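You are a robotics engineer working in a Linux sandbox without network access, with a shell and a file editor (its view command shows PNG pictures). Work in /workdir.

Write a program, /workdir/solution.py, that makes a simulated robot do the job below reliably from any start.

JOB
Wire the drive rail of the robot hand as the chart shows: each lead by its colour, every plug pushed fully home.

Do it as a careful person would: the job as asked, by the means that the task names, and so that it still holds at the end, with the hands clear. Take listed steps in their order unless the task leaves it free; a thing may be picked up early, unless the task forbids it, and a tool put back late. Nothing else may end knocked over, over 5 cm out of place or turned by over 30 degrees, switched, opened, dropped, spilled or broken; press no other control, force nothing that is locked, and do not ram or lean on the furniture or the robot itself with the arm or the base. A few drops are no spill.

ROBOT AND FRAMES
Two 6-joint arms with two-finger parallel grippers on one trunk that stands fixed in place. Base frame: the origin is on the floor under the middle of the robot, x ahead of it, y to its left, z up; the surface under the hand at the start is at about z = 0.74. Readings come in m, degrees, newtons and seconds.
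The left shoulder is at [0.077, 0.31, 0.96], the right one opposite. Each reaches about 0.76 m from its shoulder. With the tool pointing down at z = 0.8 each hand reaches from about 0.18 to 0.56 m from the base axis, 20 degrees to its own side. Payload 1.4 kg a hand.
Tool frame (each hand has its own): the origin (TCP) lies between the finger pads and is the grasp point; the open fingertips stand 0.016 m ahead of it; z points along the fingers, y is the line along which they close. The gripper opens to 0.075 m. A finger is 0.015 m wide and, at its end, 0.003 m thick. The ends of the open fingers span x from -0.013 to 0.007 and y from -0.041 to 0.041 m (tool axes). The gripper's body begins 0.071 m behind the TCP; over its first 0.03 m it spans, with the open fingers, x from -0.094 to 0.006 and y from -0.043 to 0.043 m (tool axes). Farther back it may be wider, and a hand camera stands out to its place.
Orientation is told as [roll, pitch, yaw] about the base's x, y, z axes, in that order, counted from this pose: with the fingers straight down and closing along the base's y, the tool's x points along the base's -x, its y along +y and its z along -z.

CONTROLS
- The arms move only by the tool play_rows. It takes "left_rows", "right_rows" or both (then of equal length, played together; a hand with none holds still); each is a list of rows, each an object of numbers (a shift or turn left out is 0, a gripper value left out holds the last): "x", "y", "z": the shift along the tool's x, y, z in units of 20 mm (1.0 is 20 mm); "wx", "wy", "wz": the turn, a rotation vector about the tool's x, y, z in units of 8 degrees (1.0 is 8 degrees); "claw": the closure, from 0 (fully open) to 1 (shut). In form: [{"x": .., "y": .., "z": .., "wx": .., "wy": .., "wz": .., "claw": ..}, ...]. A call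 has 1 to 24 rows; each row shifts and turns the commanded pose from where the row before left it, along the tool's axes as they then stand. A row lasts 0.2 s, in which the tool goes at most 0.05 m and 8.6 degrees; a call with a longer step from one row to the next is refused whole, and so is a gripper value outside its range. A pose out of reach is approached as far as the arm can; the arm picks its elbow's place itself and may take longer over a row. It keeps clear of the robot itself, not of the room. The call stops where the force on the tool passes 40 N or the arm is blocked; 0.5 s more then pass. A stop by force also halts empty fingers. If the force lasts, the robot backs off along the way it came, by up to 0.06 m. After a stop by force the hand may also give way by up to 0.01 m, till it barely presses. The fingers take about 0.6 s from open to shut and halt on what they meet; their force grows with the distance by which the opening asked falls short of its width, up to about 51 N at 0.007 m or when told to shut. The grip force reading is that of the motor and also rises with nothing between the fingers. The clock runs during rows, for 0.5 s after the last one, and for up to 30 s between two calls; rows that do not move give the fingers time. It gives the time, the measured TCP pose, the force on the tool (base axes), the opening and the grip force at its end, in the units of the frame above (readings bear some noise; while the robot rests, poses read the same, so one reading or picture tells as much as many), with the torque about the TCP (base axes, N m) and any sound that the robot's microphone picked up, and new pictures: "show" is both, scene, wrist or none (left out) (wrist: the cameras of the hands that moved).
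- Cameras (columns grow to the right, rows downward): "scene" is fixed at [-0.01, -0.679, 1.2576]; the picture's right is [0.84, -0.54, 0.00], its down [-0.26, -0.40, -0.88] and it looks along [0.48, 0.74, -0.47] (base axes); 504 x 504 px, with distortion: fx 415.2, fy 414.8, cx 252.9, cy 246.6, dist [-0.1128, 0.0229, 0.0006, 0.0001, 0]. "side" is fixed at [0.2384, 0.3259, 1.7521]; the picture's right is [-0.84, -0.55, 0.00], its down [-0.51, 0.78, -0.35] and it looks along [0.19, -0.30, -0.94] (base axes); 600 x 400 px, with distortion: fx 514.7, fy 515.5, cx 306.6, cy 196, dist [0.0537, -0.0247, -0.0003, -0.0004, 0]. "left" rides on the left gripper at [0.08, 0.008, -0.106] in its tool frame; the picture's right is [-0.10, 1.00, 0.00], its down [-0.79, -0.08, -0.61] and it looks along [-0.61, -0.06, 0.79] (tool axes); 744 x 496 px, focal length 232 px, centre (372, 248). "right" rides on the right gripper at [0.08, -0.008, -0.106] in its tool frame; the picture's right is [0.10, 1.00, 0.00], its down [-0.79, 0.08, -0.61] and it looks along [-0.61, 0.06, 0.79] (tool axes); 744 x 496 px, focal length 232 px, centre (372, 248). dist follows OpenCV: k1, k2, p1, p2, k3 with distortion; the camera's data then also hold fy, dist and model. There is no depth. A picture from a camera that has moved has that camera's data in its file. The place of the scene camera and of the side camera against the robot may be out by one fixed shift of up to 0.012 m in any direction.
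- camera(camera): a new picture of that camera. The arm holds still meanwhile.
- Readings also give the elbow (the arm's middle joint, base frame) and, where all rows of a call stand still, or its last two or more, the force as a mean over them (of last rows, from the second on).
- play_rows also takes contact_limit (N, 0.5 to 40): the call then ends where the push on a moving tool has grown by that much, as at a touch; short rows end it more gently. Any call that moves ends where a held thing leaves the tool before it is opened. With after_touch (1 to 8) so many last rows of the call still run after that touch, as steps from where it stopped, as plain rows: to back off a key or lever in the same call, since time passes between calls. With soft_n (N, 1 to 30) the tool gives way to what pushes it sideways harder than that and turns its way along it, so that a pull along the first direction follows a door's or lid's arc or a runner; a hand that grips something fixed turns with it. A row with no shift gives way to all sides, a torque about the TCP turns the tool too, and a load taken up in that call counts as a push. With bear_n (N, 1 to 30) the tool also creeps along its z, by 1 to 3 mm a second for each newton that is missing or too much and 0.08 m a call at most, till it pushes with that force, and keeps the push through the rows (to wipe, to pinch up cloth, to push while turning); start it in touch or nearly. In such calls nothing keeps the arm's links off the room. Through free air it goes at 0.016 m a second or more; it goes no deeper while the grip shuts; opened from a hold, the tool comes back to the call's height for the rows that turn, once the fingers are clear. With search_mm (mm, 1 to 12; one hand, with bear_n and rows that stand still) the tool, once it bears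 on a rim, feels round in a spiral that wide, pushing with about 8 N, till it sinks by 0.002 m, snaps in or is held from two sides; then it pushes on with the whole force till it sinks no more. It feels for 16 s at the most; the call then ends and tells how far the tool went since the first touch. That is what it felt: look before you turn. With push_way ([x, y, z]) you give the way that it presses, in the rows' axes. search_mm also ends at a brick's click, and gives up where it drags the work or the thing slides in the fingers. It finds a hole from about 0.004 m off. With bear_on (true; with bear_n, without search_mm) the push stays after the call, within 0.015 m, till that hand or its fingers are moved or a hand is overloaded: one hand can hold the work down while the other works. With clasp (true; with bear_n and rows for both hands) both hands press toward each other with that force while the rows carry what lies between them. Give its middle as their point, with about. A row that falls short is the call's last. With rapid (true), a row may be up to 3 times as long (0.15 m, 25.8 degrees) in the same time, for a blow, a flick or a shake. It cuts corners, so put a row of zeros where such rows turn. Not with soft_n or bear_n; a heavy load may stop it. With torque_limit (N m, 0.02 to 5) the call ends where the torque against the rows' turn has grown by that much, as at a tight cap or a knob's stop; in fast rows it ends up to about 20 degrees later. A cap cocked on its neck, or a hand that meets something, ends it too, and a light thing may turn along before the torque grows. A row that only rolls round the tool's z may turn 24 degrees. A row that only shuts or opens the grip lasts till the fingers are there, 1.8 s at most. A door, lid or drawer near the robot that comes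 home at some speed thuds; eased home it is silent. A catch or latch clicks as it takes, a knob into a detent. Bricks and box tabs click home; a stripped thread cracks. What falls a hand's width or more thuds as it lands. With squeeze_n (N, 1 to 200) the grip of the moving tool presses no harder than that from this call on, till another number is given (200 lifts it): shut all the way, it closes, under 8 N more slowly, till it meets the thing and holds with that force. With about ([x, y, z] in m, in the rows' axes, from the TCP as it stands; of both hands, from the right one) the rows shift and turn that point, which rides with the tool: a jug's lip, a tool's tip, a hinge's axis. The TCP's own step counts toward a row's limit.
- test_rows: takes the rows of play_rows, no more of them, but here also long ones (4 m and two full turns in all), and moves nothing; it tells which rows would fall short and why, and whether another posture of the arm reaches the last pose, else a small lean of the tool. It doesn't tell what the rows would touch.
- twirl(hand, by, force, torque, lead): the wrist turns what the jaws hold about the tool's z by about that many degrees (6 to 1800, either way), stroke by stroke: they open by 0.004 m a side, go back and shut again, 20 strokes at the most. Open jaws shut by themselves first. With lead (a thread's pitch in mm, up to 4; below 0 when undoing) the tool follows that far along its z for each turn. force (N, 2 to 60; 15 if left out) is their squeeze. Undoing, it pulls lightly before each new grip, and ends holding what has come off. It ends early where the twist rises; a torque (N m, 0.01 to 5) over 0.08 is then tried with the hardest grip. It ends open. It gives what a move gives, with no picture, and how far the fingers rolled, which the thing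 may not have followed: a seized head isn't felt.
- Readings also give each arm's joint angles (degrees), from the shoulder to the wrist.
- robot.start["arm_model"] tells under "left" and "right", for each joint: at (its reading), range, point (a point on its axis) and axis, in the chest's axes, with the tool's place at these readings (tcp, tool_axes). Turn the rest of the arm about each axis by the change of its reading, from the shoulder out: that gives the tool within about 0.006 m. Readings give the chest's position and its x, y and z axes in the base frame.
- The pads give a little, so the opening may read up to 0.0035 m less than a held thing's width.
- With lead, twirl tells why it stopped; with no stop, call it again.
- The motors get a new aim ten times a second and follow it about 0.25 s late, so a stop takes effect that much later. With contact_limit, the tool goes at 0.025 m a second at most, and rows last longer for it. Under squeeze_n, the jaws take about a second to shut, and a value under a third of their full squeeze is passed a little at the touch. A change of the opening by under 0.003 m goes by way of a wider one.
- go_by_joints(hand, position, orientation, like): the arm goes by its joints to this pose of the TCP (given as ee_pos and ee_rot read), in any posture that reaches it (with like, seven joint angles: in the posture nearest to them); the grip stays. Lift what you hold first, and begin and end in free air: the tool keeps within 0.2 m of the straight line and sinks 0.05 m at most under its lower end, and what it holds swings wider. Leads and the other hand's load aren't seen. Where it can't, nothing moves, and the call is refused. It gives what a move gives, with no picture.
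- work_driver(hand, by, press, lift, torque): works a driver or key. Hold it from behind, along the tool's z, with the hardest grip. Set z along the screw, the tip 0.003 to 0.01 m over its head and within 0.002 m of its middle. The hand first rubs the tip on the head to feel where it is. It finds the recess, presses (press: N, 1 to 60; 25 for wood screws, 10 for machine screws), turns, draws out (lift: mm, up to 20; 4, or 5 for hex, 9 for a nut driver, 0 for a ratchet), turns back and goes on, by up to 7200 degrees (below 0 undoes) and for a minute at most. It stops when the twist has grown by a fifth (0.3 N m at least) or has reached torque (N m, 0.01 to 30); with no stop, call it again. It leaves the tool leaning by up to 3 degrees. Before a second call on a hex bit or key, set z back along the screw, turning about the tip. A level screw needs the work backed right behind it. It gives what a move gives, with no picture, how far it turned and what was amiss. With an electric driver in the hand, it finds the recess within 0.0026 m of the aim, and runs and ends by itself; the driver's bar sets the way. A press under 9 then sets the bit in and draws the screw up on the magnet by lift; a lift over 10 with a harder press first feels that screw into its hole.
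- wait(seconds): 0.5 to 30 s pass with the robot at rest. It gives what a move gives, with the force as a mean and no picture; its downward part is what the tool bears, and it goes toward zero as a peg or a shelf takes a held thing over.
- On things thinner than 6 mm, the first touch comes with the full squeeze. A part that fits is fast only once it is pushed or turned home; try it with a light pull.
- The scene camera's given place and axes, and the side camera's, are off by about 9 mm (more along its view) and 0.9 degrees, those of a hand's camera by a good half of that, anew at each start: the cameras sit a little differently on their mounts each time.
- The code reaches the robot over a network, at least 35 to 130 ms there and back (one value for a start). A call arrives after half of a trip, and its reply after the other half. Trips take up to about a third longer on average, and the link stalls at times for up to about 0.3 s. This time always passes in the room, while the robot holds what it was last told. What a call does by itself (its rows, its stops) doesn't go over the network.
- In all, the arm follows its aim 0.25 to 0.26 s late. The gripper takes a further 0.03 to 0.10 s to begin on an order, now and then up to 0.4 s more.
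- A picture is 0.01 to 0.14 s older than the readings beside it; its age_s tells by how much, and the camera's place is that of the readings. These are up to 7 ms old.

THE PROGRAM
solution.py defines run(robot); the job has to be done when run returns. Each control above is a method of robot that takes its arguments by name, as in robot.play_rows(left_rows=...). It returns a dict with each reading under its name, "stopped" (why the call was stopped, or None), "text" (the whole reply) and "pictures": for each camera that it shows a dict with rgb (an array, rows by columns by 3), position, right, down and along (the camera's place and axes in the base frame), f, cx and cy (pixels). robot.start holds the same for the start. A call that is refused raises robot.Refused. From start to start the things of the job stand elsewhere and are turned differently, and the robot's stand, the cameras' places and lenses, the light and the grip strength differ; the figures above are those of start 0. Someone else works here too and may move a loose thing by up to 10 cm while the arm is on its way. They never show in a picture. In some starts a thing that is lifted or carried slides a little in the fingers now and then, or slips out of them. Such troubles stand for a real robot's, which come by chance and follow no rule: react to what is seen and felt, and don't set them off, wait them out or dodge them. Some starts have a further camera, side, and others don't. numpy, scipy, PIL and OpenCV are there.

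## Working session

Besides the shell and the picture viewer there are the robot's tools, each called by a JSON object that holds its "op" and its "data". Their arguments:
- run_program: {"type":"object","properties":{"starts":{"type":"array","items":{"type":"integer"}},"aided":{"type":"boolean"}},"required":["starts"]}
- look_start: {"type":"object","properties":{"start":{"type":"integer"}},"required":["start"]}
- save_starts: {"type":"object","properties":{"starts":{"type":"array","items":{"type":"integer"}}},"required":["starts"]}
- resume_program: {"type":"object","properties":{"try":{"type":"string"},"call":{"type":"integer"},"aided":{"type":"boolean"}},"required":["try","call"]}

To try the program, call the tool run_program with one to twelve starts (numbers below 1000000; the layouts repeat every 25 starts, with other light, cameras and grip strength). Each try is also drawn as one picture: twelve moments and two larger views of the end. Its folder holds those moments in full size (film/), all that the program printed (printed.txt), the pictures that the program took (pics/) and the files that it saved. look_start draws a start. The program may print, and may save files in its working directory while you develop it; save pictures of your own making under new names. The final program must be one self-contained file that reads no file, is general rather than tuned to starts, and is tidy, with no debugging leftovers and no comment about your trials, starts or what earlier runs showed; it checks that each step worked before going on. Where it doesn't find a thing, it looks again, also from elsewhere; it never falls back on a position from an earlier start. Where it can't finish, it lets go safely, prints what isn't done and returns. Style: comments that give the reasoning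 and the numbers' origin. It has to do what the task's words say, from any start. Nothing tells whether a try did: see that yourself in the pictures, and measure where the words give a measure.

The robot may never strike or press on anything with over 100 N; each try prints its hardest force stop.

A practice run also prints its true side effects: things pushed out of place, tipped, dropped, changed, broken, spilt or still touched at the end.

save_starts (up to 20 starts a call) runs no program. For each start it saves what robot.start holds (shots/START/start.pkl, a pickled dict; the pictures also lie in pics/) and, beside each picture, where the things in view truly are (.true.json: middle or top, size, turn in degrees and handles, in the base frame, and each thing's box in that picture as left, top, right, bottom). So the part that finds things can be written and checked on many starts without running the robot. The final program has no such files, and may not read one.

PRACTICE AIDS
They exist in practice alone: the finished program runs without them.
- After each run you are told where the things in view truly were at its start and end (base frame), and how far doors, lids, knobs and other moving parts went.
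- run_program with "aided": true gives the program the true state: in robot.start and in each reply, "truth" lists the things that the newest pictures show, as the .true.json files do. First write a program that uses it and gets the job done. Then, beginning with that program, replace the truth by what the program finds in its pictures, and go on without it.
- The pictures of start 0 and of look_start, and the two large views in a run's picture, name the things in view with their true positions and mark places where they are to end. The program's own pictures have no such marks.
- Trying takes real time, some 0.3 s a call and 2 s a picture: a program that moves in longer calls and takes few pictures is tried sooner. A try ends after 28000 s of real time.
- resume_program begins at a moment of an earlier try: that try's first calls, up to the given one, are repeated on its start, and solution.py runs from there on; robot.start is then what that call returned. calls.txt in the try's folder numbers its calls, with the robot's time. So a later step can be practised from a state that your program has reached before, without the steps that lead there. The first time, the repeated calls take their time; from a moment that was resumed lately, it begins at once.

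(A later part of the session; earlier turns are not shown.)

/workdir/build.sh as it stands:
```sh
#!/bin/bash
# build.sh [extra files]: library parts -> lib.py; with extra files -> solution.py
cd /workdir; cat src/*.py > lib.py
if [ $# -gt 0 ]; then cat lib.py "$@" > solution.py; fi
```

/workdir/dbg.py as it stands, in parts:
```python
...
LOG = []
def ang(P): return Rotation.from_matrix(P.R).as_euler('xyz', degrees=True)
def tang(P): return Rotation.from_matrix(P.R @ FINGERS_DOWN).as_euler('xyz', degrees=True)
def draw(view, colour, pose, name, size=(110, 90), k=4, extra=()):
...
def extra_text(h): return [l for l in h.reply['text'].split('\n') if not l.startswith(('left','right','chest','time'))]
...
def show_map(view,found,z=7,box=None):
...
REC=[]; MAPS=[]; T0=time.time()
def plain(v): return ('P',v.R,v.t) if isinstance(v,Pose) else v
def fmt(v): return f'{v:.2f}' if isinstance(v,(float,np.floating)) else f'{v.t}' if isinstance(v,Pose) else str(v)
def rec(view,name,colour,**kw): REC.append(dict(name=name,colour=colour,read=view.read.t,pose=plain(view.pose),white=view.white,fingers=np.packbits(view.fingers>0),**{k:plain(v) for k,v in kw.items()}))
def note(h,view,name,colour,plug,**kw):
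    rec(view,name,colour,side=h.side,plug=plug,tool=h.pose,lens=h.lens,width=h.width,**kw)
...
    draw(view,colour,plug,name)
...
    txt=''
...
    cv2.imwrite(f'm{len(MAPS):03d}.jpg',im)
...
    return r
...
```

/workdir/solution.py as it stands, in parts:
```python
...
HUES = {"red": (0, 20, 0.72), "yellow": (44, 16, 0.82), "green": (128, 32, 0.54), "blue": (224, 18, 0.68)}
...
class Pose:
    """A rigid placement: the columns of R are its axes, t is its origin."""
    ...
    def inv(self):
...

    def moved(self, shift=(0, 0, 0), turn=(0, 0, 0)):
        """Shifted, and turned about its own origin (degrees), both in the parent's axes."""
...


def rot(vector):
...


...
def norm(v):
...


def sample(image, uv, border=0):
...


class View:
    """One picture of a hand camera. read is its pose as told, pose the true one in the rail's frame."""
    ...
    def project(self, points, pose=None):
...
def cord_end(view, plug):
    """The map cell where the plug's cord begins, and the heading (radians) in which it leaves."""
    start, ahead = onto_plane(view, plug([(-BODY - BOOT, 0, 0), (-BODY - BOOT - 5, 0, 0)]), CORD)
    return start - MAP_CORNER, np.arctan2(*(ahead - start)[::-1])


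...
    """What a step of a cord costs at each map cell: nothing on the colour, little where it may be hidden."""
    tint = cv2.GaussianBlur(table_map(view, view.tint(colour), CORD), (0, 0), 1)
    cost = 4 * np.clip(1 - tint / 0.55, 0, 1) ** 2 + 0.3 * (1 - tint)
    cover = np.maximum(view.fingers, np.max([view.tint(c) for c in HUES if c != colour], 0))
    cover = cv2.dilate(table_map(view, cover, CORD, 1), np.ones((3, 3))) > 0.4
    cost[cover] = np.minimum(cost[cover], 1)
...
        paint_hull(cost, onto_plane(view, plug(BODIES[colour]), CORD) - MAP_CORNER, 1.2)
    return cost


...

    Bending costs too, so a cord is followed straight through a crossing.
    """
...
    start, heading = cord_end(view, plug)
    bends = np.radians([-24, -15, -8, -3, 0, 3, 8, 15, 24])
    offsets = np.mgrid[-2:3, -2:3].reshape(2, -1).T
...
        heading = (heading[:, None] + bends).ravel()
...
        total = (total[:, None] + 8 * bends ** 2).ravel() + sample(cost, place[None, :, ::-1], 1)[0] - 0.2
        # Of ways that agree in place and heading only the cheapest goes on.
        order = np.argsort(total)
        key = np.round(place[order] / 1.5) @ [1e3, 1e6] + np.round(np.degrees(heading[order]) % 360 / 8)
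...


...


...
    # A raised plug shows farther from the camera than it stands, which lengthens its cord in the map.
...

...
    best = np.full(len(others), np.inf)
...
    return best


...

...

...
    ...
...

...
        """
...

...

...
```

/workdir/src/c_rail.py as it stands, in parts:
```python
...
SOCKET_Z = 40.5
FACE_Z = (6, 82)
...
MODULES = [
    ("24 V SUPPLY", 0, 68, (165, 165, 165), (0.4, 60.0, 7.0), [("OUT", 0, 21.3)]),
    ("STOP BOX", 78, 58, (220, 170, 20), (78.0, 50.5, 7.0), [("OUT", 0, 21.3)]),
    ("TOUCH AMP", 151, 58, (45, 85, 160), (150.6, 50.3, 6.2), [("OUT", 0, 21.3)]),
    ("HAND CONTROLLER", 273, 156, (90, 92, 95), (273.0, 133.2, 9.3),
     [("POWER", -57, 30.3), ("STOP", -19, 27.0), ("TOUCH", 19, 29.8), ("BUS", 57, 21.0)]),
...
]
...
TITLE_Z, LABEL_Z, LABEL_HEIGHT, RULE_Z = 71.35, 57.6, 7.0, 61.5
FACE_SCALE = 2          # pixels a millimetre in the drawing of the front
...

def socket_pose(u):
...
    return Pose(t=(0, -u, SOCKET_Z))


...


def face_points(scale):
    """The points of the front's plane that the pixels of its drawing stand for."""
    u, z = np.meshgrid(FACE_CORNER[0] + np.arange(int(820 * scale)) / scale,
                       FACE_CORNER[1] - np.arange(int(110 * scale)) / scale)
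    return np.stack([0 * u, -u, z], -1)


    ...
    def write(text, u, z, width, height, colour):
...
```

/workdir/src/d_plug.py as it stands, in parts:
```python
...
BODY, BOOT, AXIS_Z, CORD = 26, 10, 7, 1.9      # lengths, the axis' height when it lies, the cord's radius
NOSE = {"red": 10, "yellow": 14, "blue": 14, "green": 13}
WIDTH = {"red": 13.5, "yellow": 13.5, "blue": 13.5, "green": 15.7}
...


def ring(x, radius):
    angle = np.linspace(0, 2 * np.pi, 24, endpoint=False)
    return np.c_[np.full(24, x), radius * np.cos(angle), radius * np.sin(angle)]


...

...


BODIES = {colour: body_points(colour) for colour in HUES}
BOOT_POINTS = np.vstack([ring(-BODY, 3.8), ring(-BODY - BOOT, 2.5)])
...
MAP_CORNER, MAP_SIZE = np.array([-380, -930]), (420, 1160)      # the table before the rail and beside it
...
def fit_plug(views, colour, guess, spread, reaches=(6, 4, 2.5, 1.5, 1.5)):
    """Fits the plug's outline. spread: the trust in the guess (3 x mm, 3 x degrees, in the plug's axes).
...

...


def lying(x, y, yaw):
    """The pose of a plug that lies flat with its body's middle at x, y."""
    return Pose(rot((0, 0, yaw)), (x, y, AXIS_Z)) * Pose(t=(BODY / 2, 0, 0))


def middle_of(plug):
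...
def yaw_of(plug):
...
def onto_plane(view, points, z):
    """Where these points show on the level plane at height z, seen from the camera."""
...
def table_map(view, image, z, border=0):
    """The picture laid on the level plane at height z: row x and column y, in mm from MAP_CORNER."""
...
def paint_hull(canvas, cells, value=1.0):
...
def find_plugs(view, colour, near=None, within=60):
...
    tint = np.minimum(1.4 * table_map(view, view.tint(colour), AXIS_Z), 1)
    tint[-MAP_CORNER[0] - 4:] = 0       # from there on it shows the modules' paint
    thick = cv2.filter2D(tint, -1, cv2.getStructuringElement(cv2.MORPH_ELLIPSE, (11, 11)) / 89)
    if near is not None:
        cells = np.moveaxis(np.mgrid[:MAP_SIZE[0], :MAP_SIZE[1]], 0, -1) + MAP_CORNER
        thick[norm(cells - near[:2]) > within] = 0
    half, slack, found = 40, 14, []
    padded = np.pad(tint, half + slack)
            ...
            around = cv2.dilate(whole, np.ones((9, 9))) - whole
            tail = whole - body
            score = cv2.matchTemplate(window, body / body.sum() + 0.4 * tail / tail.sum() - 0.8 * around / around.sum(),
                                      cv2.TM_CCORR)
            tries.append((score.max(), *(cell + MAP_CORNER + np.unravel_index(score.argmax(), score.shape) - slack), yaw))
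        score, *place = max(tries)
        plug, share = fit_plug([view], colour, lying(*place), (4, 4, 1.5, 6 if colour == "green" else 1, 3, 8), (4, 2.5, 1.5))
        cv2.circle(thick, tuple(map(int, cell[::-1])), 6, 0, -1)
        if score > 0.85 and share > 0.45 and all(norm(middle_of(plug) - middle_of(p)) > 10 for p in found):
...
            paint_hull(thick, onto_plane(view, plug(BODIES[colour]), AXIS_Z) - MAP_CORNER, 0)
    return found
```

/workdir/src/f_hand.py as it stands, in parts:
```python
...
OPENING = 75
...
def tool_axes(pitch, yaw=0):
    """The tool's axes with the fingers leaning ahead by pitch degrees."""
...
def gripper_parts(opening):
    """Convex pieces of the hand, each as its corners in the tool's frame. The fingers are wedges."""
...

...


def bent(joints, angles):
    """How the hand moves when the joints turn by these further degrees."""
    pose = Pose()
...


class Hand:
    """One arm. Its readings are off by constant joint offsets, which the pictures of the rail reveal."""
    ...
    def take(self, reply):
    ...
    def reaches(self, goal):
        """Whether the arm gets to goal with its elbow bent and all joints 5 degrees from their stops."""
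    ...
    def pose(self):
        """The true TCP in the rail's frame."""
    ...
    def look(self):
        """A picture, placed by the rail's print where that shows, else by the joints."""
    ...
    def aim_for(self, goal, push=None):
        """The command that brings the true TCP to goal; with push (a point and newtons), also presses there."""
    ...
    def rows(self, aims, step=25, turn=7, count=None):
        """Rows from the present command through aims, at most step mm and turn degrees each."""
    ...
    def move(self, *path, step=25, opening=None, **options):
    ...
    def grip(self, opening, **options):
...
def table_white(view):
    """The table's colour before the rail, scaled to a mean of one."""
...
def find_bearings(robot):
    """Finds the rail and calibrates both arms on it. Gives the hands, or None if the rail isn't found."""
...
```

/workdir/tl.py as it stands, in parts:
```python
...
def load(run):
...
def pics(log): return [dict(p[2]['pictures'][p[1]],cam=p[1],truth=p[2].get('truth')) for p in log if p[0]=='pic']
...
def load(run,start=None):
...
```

View /workdir/v/a.png

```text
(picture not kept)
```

```bash
cd /workdir
cat > src/e_cord.py <<'E'

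# ---------------------------------------------------------------- cords

CORD_LENGTH = 265       # of a bus lead, from boot to boot


def cord_end(view, plug):
    """The map cell where the plug's cord begins, and the heading (radians) in which it leaves."""
    start, ahead = onto_plane(view, plug([(-BODY - BOOT, 0, 0), (-BODY - BOOT - 5, 0, 0)]), CORD)
    return start - MAP_CORNER, np.arctan2(*(ahead - start)[::-1])


def cord_costs(view, colour):
    """What a step of a cord costs at each map cell: nothing on the colour, little where it may be hidden."""
    tint = cv2.GaussianBlur(table_map(view, view.tint(colour), CORD), (0, 0), 1)
    cost = 4 * np.clip(1 - tint / 0.55, 0, 1) ** 2 + 0.3 * (1 - tint)
    cover = np.maximum(view.fingers, np.max([view.tint(c) for c in HUES if c != colour], 0))
    cover = cv2.dilate(table_map(view, cover, CORD, 1), np.ones((3, 3))) > 0.4
    cost[cover] = np.minimum(cost[cover], 1)
    for plug in view.plugs[colour]:     # a body has the colour too, but is no proof of a cord
        paint_hull(cost, onto_plane(view, plug(BODIES[colour]), CORD) - MAP_CORNER, 1.2)
    return cost


def cord_ways(view, colour, plug, length, beam):
    """The likeliest ways of the plug's cord, 3 mm longer each time: their cells, last headings and costs.

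    Bending costs too, so a cord is followed straight through a crossing.
    """
    cost = cord_costs(view, colour)
    start, heading = cord_end(view, plug)
    bends = np.radians([-24, -15, -8, -3, 0, 3, 8, 15, 24])
    offsets = np.mgrid[-2:3, -2:3].reshape(2, -1).T
    ways, heading, total = (start + offsets)[:, None], np.full(25, heading), 0.1 * norm(offsets) ** 2
    for _ in range(int(length / 3)):
        heading = (heading[:, None] + bends).ravel()
        place = np.repeat(ways[:, -1], len(bends), 0) + 3 * np.c_[np.cos(heading), np.sin(heading)]
        total = (total[:, None] + 8 * bends ** 2).ravel() + sample(cost, place[None, :, ::-1], 1)[0] - 0.2
        # Of ways that agree in place and heading only the cheapest goes on.
        order = np.argsort(total)
        key = np.round(place[order] / 1.5) @ [1e3, 1e6] + np.round(np.degrees(heading[order]) % 360 / 8)
        keep = order[np.sort(np.unique(key, return_index=True)[1])[:beam]]
        ways = np.concatenate([ways[keep // len(bends)], place[keep, None]], 1)
        heading, total = heading[keep], total[keep]
        yield ways, heading, total


def cord_start(view, colour, plug):
    """Points along the first 75 mm of a lying plug's cord, 3 mm apart."""
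    *_, (ways, _, _) = cord_ways(view, colour, plug, 75, 300)
    return np.c_[ways[0] + MAP_CORNER, np.full(len(ways[0]), CORD)]


def link_costs(view, plug, others):
    """How dear the best way of a bus cord's length is from this plug to each of the others."""
    # A raised plug shows farther from the camera than it stands, which lengthens its cord in the map.
    def gain(p):
        start, heading = cord_end(view, p)
        return 0.8 * (p((-BODY - BOOT, 0, 0))[:2] - MAP_CORNER - start) @ [np.cos(heading), np.sin(heading)]

    ends = [(*cord_end(view, other), CORD_LENGTH + gain(plug) + gain(other)) for other in others]
    best = np.full(len(others), np.inf)
    view.paths = {}  #D
    for ways, heading, total in cord_ways(view, "green", plug, 30 + max(end[2] for end in ends), 1500):
        for k, (end, out, length) in enumerate(ends):
            arrive = (total + (norm(ways[:, -1] - end) / 2.5) ** 2 + 8 * (1 + np.cos(heading - out))
                      + ((3 * ways.shape[1] - 3 - length) / 8) ** 2)
            if arrive.min() < best[k]: view.paths[k] = (ways[arrive.argmin()], length)  #D
            best[k] = min(best[k], arrive.min())
    return best


class Surroundings:
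    """What lies or hangs around one plug, as a view from above shows it."""

    def __init__(self, view, colour, plug):
        self.view, self.colour, self.plug = view, colour, plug
        self.cord = cord_start(view, colour, plug)

        def hulls(*bodies):
            canvas = np.zeros_like(view.grey)
            for points in bodies:
                paint_hull(canvas, view.project(points)[:, ::-1])
            return canvas

        own = hulls(plug(BODIES[colour]), plug(BOOT_POINTS))
        cv2.polylines(own, [np.round(view.project(self.cord)).astype(np.int32)], False, 1, 3)
        harmless = {c: hulls(*[module_corners(name) for name in PAINTED.get(c, ())]) for c in HUES}
        harmless[colour] += own
        self.clutter = hulls(*[p(nose_points(c)) for c in HUES for p in view.plugs[c] if p is not plug])
        for c in HUES:
            self.clutter[(view.tint(c) > 0.45) & (cv2.dilate(harmless[c], np.ones((5, 5))) == 0)] = 1

    def crowding(self, place, back, front, half, unseen=0):
        """The share of a box on the table (in the axes of place) in which something shows.

        It is 26 mm high, as the cords of wired leads hang that high over the middle of the table.
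        """
        box = np.mgrid[back:front:2, -half:half:15j, 2:27:8].reshape(3, -1).T
        uv = self.view.project(Pose(rot((0, 0, yaw_of(place))), place.t * [1, 1, 0])(box))[None]
        return float(np.maximum(sample(self.clutter, uv), unseen * sample(self.view.fingers, uv, 1)).mean())

    def at_grip(self, plug=None, margin=0, unseen=0):
        """Crowding over a plug's body and where the fingers come down beside it."""
        return self.crowding(plug or self.plug, -30 - margin, -2 + margin, WIDTH[self.colour] / 2 + 7 + margin, unseen)
E
python3 - <<'E'
import re
s=open('/workdir/src/c_rail.py').read()
s=s.replace('''TITLE_Z, LABEL_Z,''','''PAINTED = {"yellow": ["STOP BOX"], "blue": ["TOUCH AMP"]}      # modules in a lead's colour
TITLE_Z, LABEL_Z,''',1)
s=s.replace('''def face_points(scale):''','''def socket_pose(u):
    """The pose of a plug that is fully home in the socket u mm along the rail."""
    return Pose(t=(0, -u, SOCKET_Z))


def module_corners(name):
    middle, width = next(module[1:3] for module in MODULES if module[0] == name)
    return np.array([(x, side * width / 2 - middle, z) for x in (0, 50) for side in (1, -1) for z in FACE_Z])


def face_points(scale):''',1)
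open('/workdir/src/c_rail.py','w').write(s)
s=open('/workdir/src/d_plug.py').read()
s=s.replace('''BODIES = {colour''','''def nose_points(colour):
    return np.vstack([ring(x, 6 if colour == "green" else 2.5) for x in (0, NOSE[colour])])


BODIES = {colour''',1)
s=s.replace('''"""All plugs of this colour that lie on the table in this view, as (pose, share of its outline seen)."""''','''"""The poses of all plugs of this colour that lie on the table in this view."""''')
s=s.replace('''for p, _ in found):
            found.append((plug, share))''','''for p in found):
            found.append(plug)''')
open('/workdir/src/d_plug.py','w').write(s)
E
cat > src/g_job.py <<'E'

# ---------------------------------------------------------------- the job

# The chart: each lead's colour and its two sockets, in mm along the rail from the supply's.
LEADS = [("red", 0, 216), ("yellow", 78, 254), ("blue", 151, 292),
         ("green", 330, 387), ("green", 427, 481), ("green", 521, 575), ("green", 615, 669)]
PITCH = 35          # at this lean the fingers' sloping fronts clear the modules when a plug is home
HEEL = np.array([6, 0, 16])     # the fingers' lowest corner when they lean ahead
TRAVEL_Z = 110      # the empty hand's way, over all cords
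CARRY_Z = 66        # a carried plug's way, over seated plugs (48 mm) with room for the arm's sag
CROWDED = 0.015     # a cord across a grip's box fills a tenth of it
LINKED = 40         # a cord seen all the way costs under 0, one hidden for 100 mm about this much


def tool_on(place, pitch, height):
    """The tool with its heel height mm over a point of the table, heading along the x axis of place."""
    axes = tool_axes(pitch, yaw_of(place))
    return Pose(axes, np.r_[place.t[:2], height] - axes @ HEEL)


def grasp_pose(plug):
    """The fingers hold the back half of the body and end 5.5 mm below its axis."""
    heel = plug * Pose(t=(-20, 0, 0))
    return tool_on(heel, PITCH, max(heel.t[2] - 5.5, 1.5))


def u_of(plug):
    return -middle_of(plug)[1]


def nearest(plugs, plug, within):
    """The one of plugs that is this plug, seen again; None if none lies within so many mm."""
    gaps = [norm((middle_of(p) - middle_of(plug))[:2]) for p in plugs]
    return plugs[np.argmin(gaps)] if plugs and min(gaps) < within else None


class Wiring:
    def __init__(self, hands):
        self.hands, self.busy = hands, None
        self.seated = set()                             # the sockets that hold their plug
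        self.loose = {colour: [] for colour in HUES}    # the plugs on the table, as last seen

    # ------------------------------------------------------------ getting about

    def use(self, hand):
        if hand is not self.busy:
            for other in self.hands:
                if other is not hand:
                    self.park(other)
        self.busy = hand
        return hand

    def park(self, hand):
        self.travel(hand, hand.base * Pose(tool_axes(20), (320, 430 if hand.side == "left" else -430, 900)))

    def travel(self, hand, goal, opening=None):
        path = [pose.moved((0, 0, TRAVEL_Z - pose.t[2])) for pose in (hand.pose, goal) if pose.t[2] < TRAVEL_Z - 15]
        hand.move(*path, goal, step=35, opening=opening)

    def hand_for(self, *goals):
        """The hand on the side of these poses, or the other if only that one reaches them all; else None."""
        side = np.mean([self.hands[0].base.inv()(goal.t)[1] for goal in goals])
        order = self.hands if side > 0 else self.hands[::-1]
        if self.busy and abs(side) < 50:
            order = [self.busy] + order
        return next((hand for hand in order if all(hand.reaches(goal) for goal in goals)), None)

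    def fits(self, tool, opening):
        """Whether the hand there is clear of the modules, the stop button on top of them, and seated plugs."""
        x, y, z = tool(gripper_points(opening)).T
        hit = (x > -3) & (y < 45) & (y > -740) & (z < np.where(abs(y + 78) < 30, 116, 86))
        for u in self.seated:
            hit |= (x > -38) & (abs(y + u) < 9) & (abs(z - SOCKET_Z) < 9)
        return not hit.any()

    # ------------------------------------------------------------ looking

    def look_down(self, x, u, height, pitches):
        """A picture from above, centred on the part of it that the fingers don't hide. Notes the plugs in it."""
        goals = []
        for shift in np.sign(330 - u) * np.arange(0, 500, 60):     # if out of reach, from nearer the middle
            for pitch in pitches:
                # The free part runs from 9 degrees behind the tool's z to the fingertips, 31 degrees ahead.
                ahead = height * np.tan(np.radians([pitch - 9, pitch + 31])).mean()
                axes = tool_axes(pitch)
                goals.append(Pose(axes, [x - ahead, -u - shift, height] - axes @ self.hands[0].mount.t))
        hand, goal = next((hand, goal) for goal in goals if self.fits(goal, OPENING) and (hand := self.hand_for(goal)))
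        self.travel(self.use(hand), goal, OPENING)
        view = hand.look()
        taken = [view.project(middle_of(socket_pose(u))) for u in self.seated]
        view.plugs = {colour: [p for p in find_plugs(view, colour)
                               if all(norm(view.project(middle_of(p)) - uv) > 8 for uv in taken)] for colour in HUES}

        def in_sight(plug):
            uv = view.project(plug([(-BODY - BOOT, 0, 0), (0, 0, 0)]))
            return (abs(plug.t[1] - goal.t[1]) < 0.8 * height and view.inside(uv, 8).all()
                    and not sample(view.fingers, uv[None]).any())

        for colour, seen in view.plugs.items():
            kept = [p for p in self.loose[colour] if not in_sight(p) and not nearest(seen, p, 15)]
            self.loose[colour] = sorted(kept + seen, key=u_of)
            for plug in seen:
                plug.view = view
        return view

    def overview(self, u, x=-145):
        """From 290 mm up the picture takes in the table from the rail to its edge."""
        return self.look_down(x, u, 290, (12, 20))

    def close_view(self, plug):
        x, y, _ = plug((-BODY, 0, 0))
        return self.look_down(min(x, -45), -y, 230, (5, 15, 25))

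    def survey(self):
        for u in sorted((40, 330, 620), key=lambda u: abs(u + self.busy.pose.t[1]) if self.busy else u):
            view = self.overview(u)
            note_map(view, "survey")  #D

    def find_partner(self, colour, u):
        """The loose end of the lead that is seated in socket u, or None."""
        here = next((u_of(p) for p in self.loose[colour] if colour != "green"), u)
        for shift, x in ((0, -135), (70, -160), (-70, -160), (0, -210), (0, -90), (200, -145), (-200, -145)):
            view = self.overview(here + shift, x)
            plugs = view.plugs[colour]
            if plugs and colour == "green":
                costs = link_costs(view, socket_pose(u), plugs)
                note_map(view, "partner", costs)  #D
                best, second = np.sort(np.r_[costs, np.inf])[:2]
                plugs = [plugs[costs.argmin()]] if best < LINKED and second > best + 15 else []
            else: note_map(view, "partner")  #D
            if plugs:
                return plugs[0]
        return None

    # ------------------------------------------------------------ one plug

    def come_down(self, hand, tool):
        """The last 10 mm of the way down are aimed by what the hand was off before them."""
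        above = tool.moved((0, 0, 10))
        hand.move(above, step=12)
        hand.move(tool.moved(0.7 * (above.t - hand.pose.t)), step=5)

    def pick(self, hand, colour, plug):
        """Grips the plug. Gives its pose in the tool's frame, or None with the fingers open again."""
        opening = WIDTH[colour] + 9
        self.travel(hand, grasp_pose(plug).moved((0, 0, 45)), opening)
        view = hand.look()
        seen, share = fit_plug([view], colour, plug, (1, 3, 1, 2, 1, 3))
        note(hand, view, "hover", colour, seen, share=share, moved=seen.t - plug.t)  #D
        if share < 0.4:     # it has been moved
            return None
        self.come_down(hand, grasp_pose(seen))
        hand.grip(0)
        view, tool = hand.look(), hand.pose
        # The jaws centre the plug and square it up. A small tilt in a fit is noise: it lies flat then.
        heading = seen.R[:, 0] * [1, 1, abs(seen.R[2, 0]) > 0.07]
        up = np.cross(heading, tool.R[:, 1])
        up /= norm(up)
        guess = Pose(np.c_[np.cross(tool.R[:, 1], up), tool.R[:, 1], up], tool(tool.inv()(seen.t) * [1, 0, 1]))
        seen, share = fit_plug([view], colour, guess, (1, 0.05, 0.7, 0.1, 0.3, 0.1), (4, 2.5, 1.5, 1.5))
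        covered = covered_share(view, colour, seen)
        note(hand, view, "shut", colour, seen, share=share, heel=tool(HEEL)[2], covered=covered, held=tool.inv() * seen)  #D
        if abs(hand.width - GRIP_READS[colour]) < 1 and share > 0.4 and covered < 0.05:
            return tool.inv() * seen
        hand.grip(opening)
        return None

    def carry(self, hand, colour, path):
        """Follows path; False if the plug left the fingers or its cord holds the hand back."""
        for goals in path:
            stopped = hand.move(*goals, step=16)
            print("    carry", hand.pose.t - goals[-1].t, f"w {hand.width:.1f}", stopped or "", extra_text(hand) or "")  #D
            if stopped or hand.width < GRIP_READS[colour] - 1.5 or norm(hand.pose.t - goals[-1].t) > 18:
                return False
        return True

    def insert(self, hand, colour, held, u):
        """Puts the held plug, which waits before socket u, fully home. Gives whether it snapped in."""
        socket, nose = socket_pose(u), NOSE[colour]

        def tool_at(tip):
            return socket.moved(np.subtract(tip, (nose, 0, 0))) * held.inv()

        def tip():
            return (hand.pose * held)((nose, 0, 0)) - socket.t

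        def press(*steps):
            aims = [hand.aim_for(tool_at(at + trim), (socket(at), (force, 0, 0))) for at, force in steps]
            hand.play([row for aim in aims for row in hand.rows([aim], 4)] + [{}])
            log.append(f"F{steps[-1][1]} {tip()}{'S' * ('snap' in hand.reply['text'])}")  #D
            return "snap" in hand.reply["text"]

        log = []  #D
        for y, z in ((0, 0), (0, 0), (0, -1.3), (0, 1.3), (1.3, 0), (-1.3, 0), (0, -2.6), (0, 2.6)):
            # The joints' friction makes the hand trail by a steady amount as long as it keeps going ahead.
            trim = np.zeros(3)
            for x in (-9, -5, -2):
                hand.move(tool_at(trim + (x, y, z)), step=4)
                log.append(f"{tip()}")  #D
                trim += 0.75 * ((x, y, z) - tip())
            snapped = press((np.array([2.5, y, z]), 0), (np.array([3.5, y, z]), 5), (np.array([5, y, z]), 10))
            if tip()[0] > 4.3:
                break
            print("    miss", *log); log = []  #D
            press((tip(), 0))
            hand.move(tool_at((-13, y, z)), step=8)
            note(hand, hand.look(), "again", colour, hand.pose * held)  #D
        else:
            return False
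        for force in (16, 21, 26, 31, 35):
            depth, y, z = tip()
            last = snapped
            snapped |= press((np.array([min(depth + 2, nose + 1), y, z]), force))
            if last and force > 20:
                break
        press((tip() - trim, 0))
        print("    in", *log)  #D
        note(hand, hand.look(), "home", colour, hand.pose * held, tip=tip())  #D
        if not snapped:
            press((tip() - (nose, 0, 0), -15))
            hand.move(tool_at((-13, 0, 0)), step=8)
        return snapped

    def let_go(self, hand, opening):
        hand.grip(opening)
        back = hand.pose.R[:, 2] * [-1, -1, 0]
        hand.move(hand.pose.moved(10 * back + (0, 0, 25)), hand.pose.moved(35 * back + (0, 0, 55)), step=15)

    def plug_in(self, hand, colour, plug, u):
        """One try at taking a free plug to socket u. If that fails, the plug is laid down again."""
        held = self.pick(self.use(hand), colour, plug)
        if held is None:
            return False
        # Up and backward, so that the nose lifts no cord; then down close to the front, inside of all cords.
        start = hand.pose
        back = -(start * held).R[:, 0]
        rise = [start.moved(12 * back + (0, 0, 8)), start.moved(20 * back + (0, 0, CARRY_Z - (start * held).t[2]))]
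        over, before = (socket_pose(u).moved((-NOSE[colour] - 13, 0, z)) * held.inv() for z in (CARRY_Z - SOCKET_Z, 0))
        done = self.carry(hand, colour, [rise, [over.moved((-12, 0, 0))], [over, before]])
        if done:
            view = hand.look()
            seen, share = fit_plug([view], colour, hand.pose * held, (2, 0.5, 3, 0.3, 3, 0.5), (5, 3, 2, 1.5, 1.5))
            note(hand, view, "standoff", colour, hand.pose * held, share=share, slid=(hand.pose * held).inv()(middle_of(seen)) + [13, 0, 0], da=ang((hand.pose * held).inv() * seen), covered=covered_share(view, colour, seen))  #D
            done = self.insert(hand, colour, held, u)
        if done:
            self.seated.add(u)
        elif hand.width > 3:
            here = hand.pose
            hand.move(here.moved((-12, 0, max(0, over.t[2] - here.t[2]))), *rise[::-1], start.moved((0, 0, 1)), step=16)
        self.let_go(hand, WIDTH[colour] + 8)
        return done

    def drag_clear(self, around, u):
        """Pinches the plug's own cord and draws the plug to a free place from which it can go to socket u."""
        plug, cord = around.plug, around.cord
        pinches = []
        for k in range(5, len(cord) - 2, 2):
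            along = cord[k - 2] - cord[k + 2]
            place = Pose(rot((0, 0, np.degrees(np.arctan2(along[1], along[0])))), cord[k])
            crowding = around.crowding(place, -8, 12, 10, 1)
            # Upright fingers can hold the cord either way round, but then need more room before them.
            for pitch, turn, extra in ((20, 0, 0), (35, 0, 0.3), (0, 0, 1), (0, 180, 1)):
                if pitch or k > 6:
                    pinches.append((60 * crowding + k / 10 + extra, tool_on(place.moved(turn=(0, 0, turn)), pitch, -0.5)))
        x0, y0, _ = middle_of(plug)
        yaw0 = yaw_of(plug)
        places = []
        for x, y in np.mgrid[-60:61:10, -70:71:10].reshape(2, -1).T + [x0, y0]:
            for yaw in {np.clip(yaw0 + turn, -45, 45) for turn in (-25, 0, 25)}:
                yaw = np.clip(yaw, yaw0 - 70, yaw0 + 70)
                place, midway = lying(x, y, yaw), lying((x + x0) / 2, (y + y0) / 2, (yaw + yaw0) / 2)
                way = np.array([x - x0, y - y0])
                if -200 < x < -55 and norm(way) > 20:
                    cost = (60 * around.at_grip(place, 6, 0.1) + 10 * around.at_grip(midway) + norm(way) / 50
                            + max(0, way @ plug.R[:2, 0]) / 20 + abs(yaw) / 100 + abs(yaw - yaw0) / 100 + abs(y + u) / 200)
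                    places.append((cost, place))
        places = [place for _, place in sorted(places, key=lambda p: p[0])]
        flat = lying(x0, y0, yaw0)
        for _, pinch in sorted(pinches, key=lambda p: p[0]):
            if not (self.fits(pinch, 14) and self.hand_for(pinch)):
                continue
            for place in places[:20]:
                goal = place * flat.inv() * pinch
                hand = self.fits(goal, 14) and self.hand_for(pinch, goal)
                if hand:
                    self.travel(self.use(hand), pinch.moved((0, 0, 45)), 14)
                    view = hand.look()
                    self.come_down(hand, pinch)
                    hand.grip(0)
                    note(hand, hand.look(), "pinch", around.colour, plug, to=middle_of(place), yaw=yaw_of(place), heel=hand.pose(HEEL), pitch=tang(pinch))  #D
                    if hand.width > 1:
                        hand.move(pinch.moved((0, 0, 4)), goal.moved((0, 0, 4)), goal.moved((0, 0, 2)), step=8)
                    self.let_go(hand, 14)
                    return place
        return plug

    def seat(self, colour, plug, u, failures):
        """Gets this plug into socket u, or else makes it easier to take. Gives whether it is in."""
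        view = self.close_view(plug)
        plug = nearest(view.plugs[colour], plug, 12)
        if plug is None:
            note_map(view, "gone")  #D
            return False
        around, grasp = Surroundings(view, colour, plug), grasp_pose(plug)
        hand = self.fits(grasp, WIDTH[colour] + 9) and self.hand_for(grasp, grasp_pose(socket_pose(u)))
        note_map(view, f"{colour} {u} crowd {around.at_grip():.3f} {hand and hand.side}", around=around)  #D
        # Every third try goes the other way, in case the pictures mislead.
        if hand and (around.at_grip() < CROWDED) != (failures % 3 == 2):
            return self.plug_in(hand, colour, plug, u)
        self.drag_clear(around, u)
        return False

    # ------------------------------------------------------------ the leads

    def plugs_for(self, lead, todo):
        """The loose plugs meant for a lead that isn't begun. Bus leads are taken from the row's ends."""
        plugs = self.loose[lead[0]]
        pairs = [other for other in todo if other[0] == "green"]
        if lead[0] != "green":
            return plugs
        return plugs[:2] if lead is pairs[0] else plugs[:-3:-1] if lead is pairs[-1] else []

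    def next_lead(self, todo):
        """The lead whose plugs lie free and whose cord, once wired, will hang over the fewest loose plugs."""
        def cost(lead):
            colour, left, right = lead
            own, inset = self.plugs_for(lead, todo), 0.2 * (right - left)
            sweep = np.float32([(0, left - 15), (0, right + 15), (-110, right + 20 - inset), (-170, right - 2 * inset),
                                (-170, left + 2 * inset), (-110, left - 20 + inset)])
            inside = [cv2.pointPolygonTest(sweep, (middle_of(p)[0], u_of(p)), True)
                      for plugs in self.loose.values() for p in plugs if p not in own]
            crowded = sum(Surroundings(p.view, colour, p).at_grip() > CROWDED for p in own)
            way = abs((left + right) / 2 + self.busy.pose.t[1])
            return np.clip(0.5 + np.array(inside) / 30, 0, 1).sum() + 0.8 * crowded + 5 * (2 - len(own)) + way / 2000

        print("  plan", [f"{lead[1]}:{cost(lead):.1f}" for lead in todo])  #D
        return min(todo, key=cost)

    def first_move(self, lead, todo):
        """The plug to begin with and its socket. Left goes to left, so that the cord isn't twisted."""
        colour, left, right = lead
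        plugs = self.plugs_for(lead, todo)
        if colour == "green" and plugs:
            view = plugs[0].view
            others = [p for p in view.plugs[colour] if p is not plugs[0]]
            if others and (costs := link_costs(view, plugs[0], others)).min() < LINKED:
                plugs = [plugs[0], others[costs.argmin()]]
            if others: print("  pair", costs)  #D
        if len(plugs) < 2:
            return None
        a, b = sorted(plugs[:2], key=u_of)
        # The shorter way first, as it drags the other plug less; but not across that other plug.
        moves = [(abs(u_of(a) - left) + 500 * (left > u_of(b) - 25), a, left),
                 (abs(u_of(b) - right) + 500 * (right < u_of(a) + 25), b, right)]
        return min(moves, key=lambda move: move[0])[1:]

    def wire(self, lead, todo):
        colour, left, right = lead
        failures = 0
        while not {left, right} <= self.seated and failures < 8:
            if left in self.seated or right in self.seated:
                done, u = (left, right) if left in self.seated else (right, left)
                plug = self.find_partner(colour, done)
            else:
                plug, u = self.first_move(lead, todo) or (None, left)
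            if plug and self.seat(colour, plug, u, failures):
                self.loose[colour] = [p for p in self.loose[colour] if p is not nearest(self.loose[colour], plug, 12)]
                failures = 0
                continue
            failures += 1
            if plug is None:
                self.survey()
            elif not {left, right} & self.seated:
                view = self.overview(u_of(plug))
                note_map(view, "anew")  #D
        view = self.overview((left + right) / 2, -125)
        costs = link_costs(view, socket_pose(left), [socket_pose(right)]) if colour == "green" else None  #D
        note_map(view, "done", costs)  #D

    def wire_all(self):
        self.survey()
        todo = list(LEADS)
        while todo:
            lead = self.next_lead(todo)
            print("==", lead)  #D
            self.wire(lead, todo)
            todo.remove(lead)
        for u in (40, 220, 400, 590):  #D
            view = self.look_down(-60, u, 230, (15, 25))  #D
            note_map(view, "end")  #D
            print("  seats", [f"{v}: {seat_gap(view, c, v)}" for c, *us in LEADS for v in us if abs(v - u) < 120])  #D
        for hand in self.hands:
            self.park(hand)


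def run(robot):
    hands = find_bearings(robot)
    try:  #D
        Wiring(hands).wire_all()
    finally:  #D
        dump()  #D
E
python3 - <<'E'
s=open('/workdir/src/d_plug.py').read()
s=s.replace('''

def ring(x, radius):''','''GRIP_READS = {"red": 12.3, "yellow": 12.3, "blue": 12.3, "green": 15.0}     # less, as the pads give


def ring(x, radius):''',1)
s=s.replace('''def lying(x, y, yaw):''','''def covered_share(view, colour, plug):
    """How much of the plug's body is hidden by leads of other colours."""
    body = np.zeros_like(view.grey)
    paint_hull(body, view.project(plug(BODIES[colour]))[:, ::-1])
    body = cv2.erode(body, np.ones((3, 3))) > 0
    return float(np.mean(np.max([view.tint(c)[body] for c in HUES if c != colour], 0) > 0.4)) if body.any() else 1


def lying(x, y, yaw):''',1)
open('/workdir/src/d_plug.py','w').write(s)
s=open('/workdir/src/f_hand.py').read()
s=s.replace('''def bent(joints, angles):''','''def gripper_points(opening):
    """A grid of points that fills these pieces."""
    steps = np.linspace([1, 0], [0, 1], 7)
    return np.einsum("ai,bj,ck,pijkd->pabcd", steps, steps, steps,
                     gripper_parts(opening).reshape(-1, 2, 2, 2, 3)).reshape(-1, 3)


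def bent(joints, angles):''',1)
open('/workdir/src/f_hand.py','w').write(s)
s=open('/workdir/dbg.py').read()
s=s[:s.index('def note(h')]+'''def note(h,view,name,colour,plug,**kw):
    rec(view,name,colour,side=h.side,plug=plug,tool=h.pose,lens=h.lens,width=h.width,**kw)
    print(f"  {h.reply['time_s']:.0f} {h.side[0]} d{len(LOG)+1} {name}: {plug.t} {ang(plug)}",*[f'{k} {fmt(v)}' for k,v in kw.items()],f"w {h.width:.1f} n {view.agree}",h.reply['stopped'] or '',extra_text(h) or '')
    draw(view,colour,plug,name)
def note_map(view,name,costs=None,around=None):
    rec(view,name,None,plugs={c:[plain(p) for p in v] for c,v in view.plugs.items()})
    im=show_map(view,[(c,p,0) for c,v in view.plugs.items() for p in v],CORD)[::-1,::-1].copy()
    txt=''
    if costs is not None:
        path,length=view.paths[costs.argmin()]; txt=f'{np.sort(costs)[:3]} len {3*len(path)-3}/{length:.0f}'
        cv2.polylines(im,[np.round(path[:,::-1]*2).astype(np.int32)],False,(0,255,255),1)
    if around is not None:
        cv2.polylines(im,[np.round((around.cord[:,:2]-MAP_CORNER)[:,::-1]*2).astype(np.int32)],False,(255,255,0),1); txt=f'{middle_of(around.plug)} {ang(around.plug)}'
    c=int(np.clip(2*(view.pose.t[1]-MAP_CORNER[1]),500,1820)); im=im[120:,c-500:c+500][::-1,::-1].copy(); MAPS.append(0); cv2.putText(im,f'{len(MAPS)} {name}',(8,700),0,1.2,(255,255,255),2)
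    cv2.imwrite(f'm{len(MAPS):03d}.jpg',im)
    print(f' m{len(MAPS)}',name,txt,''.join(c[0]*len(v) for c,v in view.plugs.items()),f'n {view.agree}')
def seat_gap(view,colour,u):
    seen,share=fit_plug([view],colour,socket_pose(u),(3,0.3,0.3,.3,.3,.3)); return f'{seen.t[0]:.1f}/{share:.2f}'
MOVES=[]; _play=Hand.play
def play(self,rows,**o):
    r=_play(self,rows,**o); MOVES.append((self.side,plain(self.aim),plain(self.read),self.angles,self.force,len(rows),self.reply['time_s'],self.reply['text'] if r else None))
    if r: print('    STOP',r,extra_text(self))
    return r
Hand.play=play
def dump(): pickle.dump((REC,MOVES),open('rec.pkl','wb')); print(f'real {time.time()-T0:.0f}')
'''
open('/workdir/dbg.py','w').write(s)
E
./build.sh dbg.py; python3 -c "import solution"
cat > m22.py <<'E'
# offline dry test of planning on survey pictures
from solution import *
import solution as S,tl,pickle,time,glob
OUT=pickle.load(open('poses5.pkl','rb'))
class R: pass
for s in (0,2,6,10,11):
    r=R(); r.start=pickle.load(open(f'shots/{s}/start.pkl','rb')); hands=[Hand(r,'left'),Hand(r,'right')]
    P=tl.pics(tl.load(5,s)); vs=[]
    for k in (0,1):
        v=View(P[k]); v.pose=OUT[s][k]; w=table_white(v); v=View(P[k],w); v.pose=OUT[s][k]; v.fingers=np.zeros_like(v.grey); v.agree=0
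        h=hands[P[k]['cam']=='right']
        for part in gripper_parts(75): paint_hull(v.fingers, v.project(part, h.lens)[:, ::-1])
        t=time.time(); v.plugs={c:find_plugs(v,c) for c in HUES}; t1=time.time()
        print(s,k,v.pose.t,[f'{c[0]}{u_of(p):.0f}:{Surroundings(v,c,p).at_grip():.3f}' for c in HUES for p in v.plugs[c]],f'{t1-t:.1f} {time.time()-t1:.1f}')
    for h in hands: h.base=Pose(t=v.pose.t-v.read.t)
    job=Wiring(hands); bad=[]
    for u in (-100,40,200,330,400,620,760):
      for x,height,pitches in ((-145,290,(12,20)),(-210,290,(12,20)),(-45,230,(5,15,25)),(-200,230,(5,15,25))):
        ok=[]
        for pitch in pitches:
            ahead=height*np.tan(np.radians([pitch-9,pitch+31])).mean(); axes=tool_axes(pitch); g=Pose(axes,[x-ahead,-u,height]-axes@hands[0].mount.t)
            if job.fits(g,75) and job.hand_for(g): ok.append(pitch)
        if ok[:1]!=[pitches[0]]: bad.append((u,x,height,ok))
    print(hands[0].base.t,bad)
E
python3 m22.py
```

```text
0 0 [-346.6  -65.2  275.6] ['r-7:0.000', 'r44:0.115', 'y49:0.000', 'y96:0.000', 'g586:0.000', 'g396:0.017', 'g537:0.125', 'g348:0.029', 'b137:0.000', 'b185:0.000'] 1.1 1.3
0 1 [-340.4 -473.   274.5] ['r-7:0.000', 'r43:0.096', 'g669:0.000', 'g346:0.000', 'g584:0.000', 'g623:0.000', 'g394:0.009', 'g536:0.000'] 1.1 1.0
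[-547.3 -285.  -737.2] [(200, -45, 230, [15, 25]), (330, -45, 230, [15, 25]), (760, -45, 230, [15, 25])]
2 0 [-288.9 -159.   270.1] ['r-6:0.000', 'r42:0.000', 'y111:0.000', 'y158:0.000', 'g541:0.097', 'g589:0.000', 'g384:0.000', 'g337:0.008', 'g492:0.158', 'g520:0.330', 'b287:0.000', 'b239:0.000'] 1.1 1.8
2 1 [-289.  -588.3  270.4] ['y95:0.000', 'y147:0.071', 'g715:0.000', 'g494:0.000', 'g521:0.066', 'g672:0.000', 'g333:0.000', 'g544:0.111', 'g381:0.000', 'g592:0.000', 'b232:0.000', 'b283:0.002'] 2.0 1.6
[-493.9 -398.2 -740.8] [(400, -45, 230, [15, 25])]
6 0 [-333.3 -162.5  273.1] ['r137:0.000', 'r179:0.080', 'y107:0.000', 'y155:0.000', 'g582:0.000', 'g643:0.250', 'g686:0.000', 'g542:0.186', 'g463:0.000', 'g415:0.001', 'g377:0.029', 'g328:0.000', 'b257:0.000', 'b211:0.000'] 1.3 1.8
6 1 [-332.5 -576.3  266.6] ['r138:0.117', 'r180:0.158', 'y110:0.000', 'y157:0.048', 'g328:0.000', 'g376:0.000', 'g414:0.011', 'g581:0.000', 'g641:0.000', 'g462:0.000', 'g540:0.000', 'b211:0.016', 'b258:0.038'] 2.1 2.0
[-538.7 -387.6 -744.9] [(330, -45, 230, [15, 25]), (400, -45, 230, [15, 25])]
10 0 [-342.4 -169.7  270.2] ['r5:0.000', 'r54:0.014', 'y68:0.000', 'y115:0.000', 'g457:0.000', 'g418:0.080', 'g704:0.007', 'g612:0.078', 'g568:0.000', 'g296:0.021', 'g248:0.029', 'b325:0.000', 'b276:0.000'] 1.7 1.7
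10 1 [-341.7 -577.6  270.4] ['r53:0.216', 'g246:0.000', 'g293:0.017', 'g705:0.000', 'g663:0.000', 'g565:0.000', 'g609:0.000', 'g416:0.000'] 1.4 1.7
[-547.7 -388.9 -741.4] [(-100, -45, 230, [15, 25]), (330, -45, 230, [15, 25]), (400, -45, 230, [15, 25])]
11 0 [-340.7 -199.8  280.9] ['r13:0.000', 'r61:0.000', 'y173:0.000', 'y128:0.000', 'g489:0.000', 'g442:0.000', 'g568:0.000', 'g351:0.000', 'g311:0.000', 'b264:0.000', 'b216:0.000'] 1.3 1.4
11 1 [-337.7 -624.   271. ] ['r62:0.232', 'r15:0.000', 'g310:0.045', 'g350:0.176', 'g490:0.002', 'g529:0.000', 'g441:0.000', 'g568:0.000', 'g647:0.000', 'g694:0.000'] 1.6 1.3
[-541.9 -438.4 -740.6] [(-100, -45, 230, [15, 25]), (330, -45, 230, [15, 25]), (400, -45, 230, [15, 25])]
```

```bash
cd /workdir && python3 - <<'E'
s=open('src/g_job.py').read()
a=s.index("        for colour, seen in view.plugs.items():"); b=s.index("        return view\n",a)
s=s[:a]+'''        for colour, seen in view.plugs.items():
            for plug in seen:
                plug.view = view
            good = [p for p in seen if in_sight(p)]
            kept = [p for p in self.loose[colour] if not in_sight(p) and not nearest(good, p, 12)]
            # A plug seen far to the side is noted only until a better view of it comes.
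            far = [p for p in seen if p not in good and not nearest(kept, p, 25)]
            self.loose[colour] = sorted(good + kept + far, key=u_of)
'''+s[b:]
s=s.replace("< 0.8 * height and","< 0.7 * height and")
open('src/g_job.py','w').write(s)
E
./build.sh dbg.py; python3 -c "import solution"
```

```text
(no output)
```

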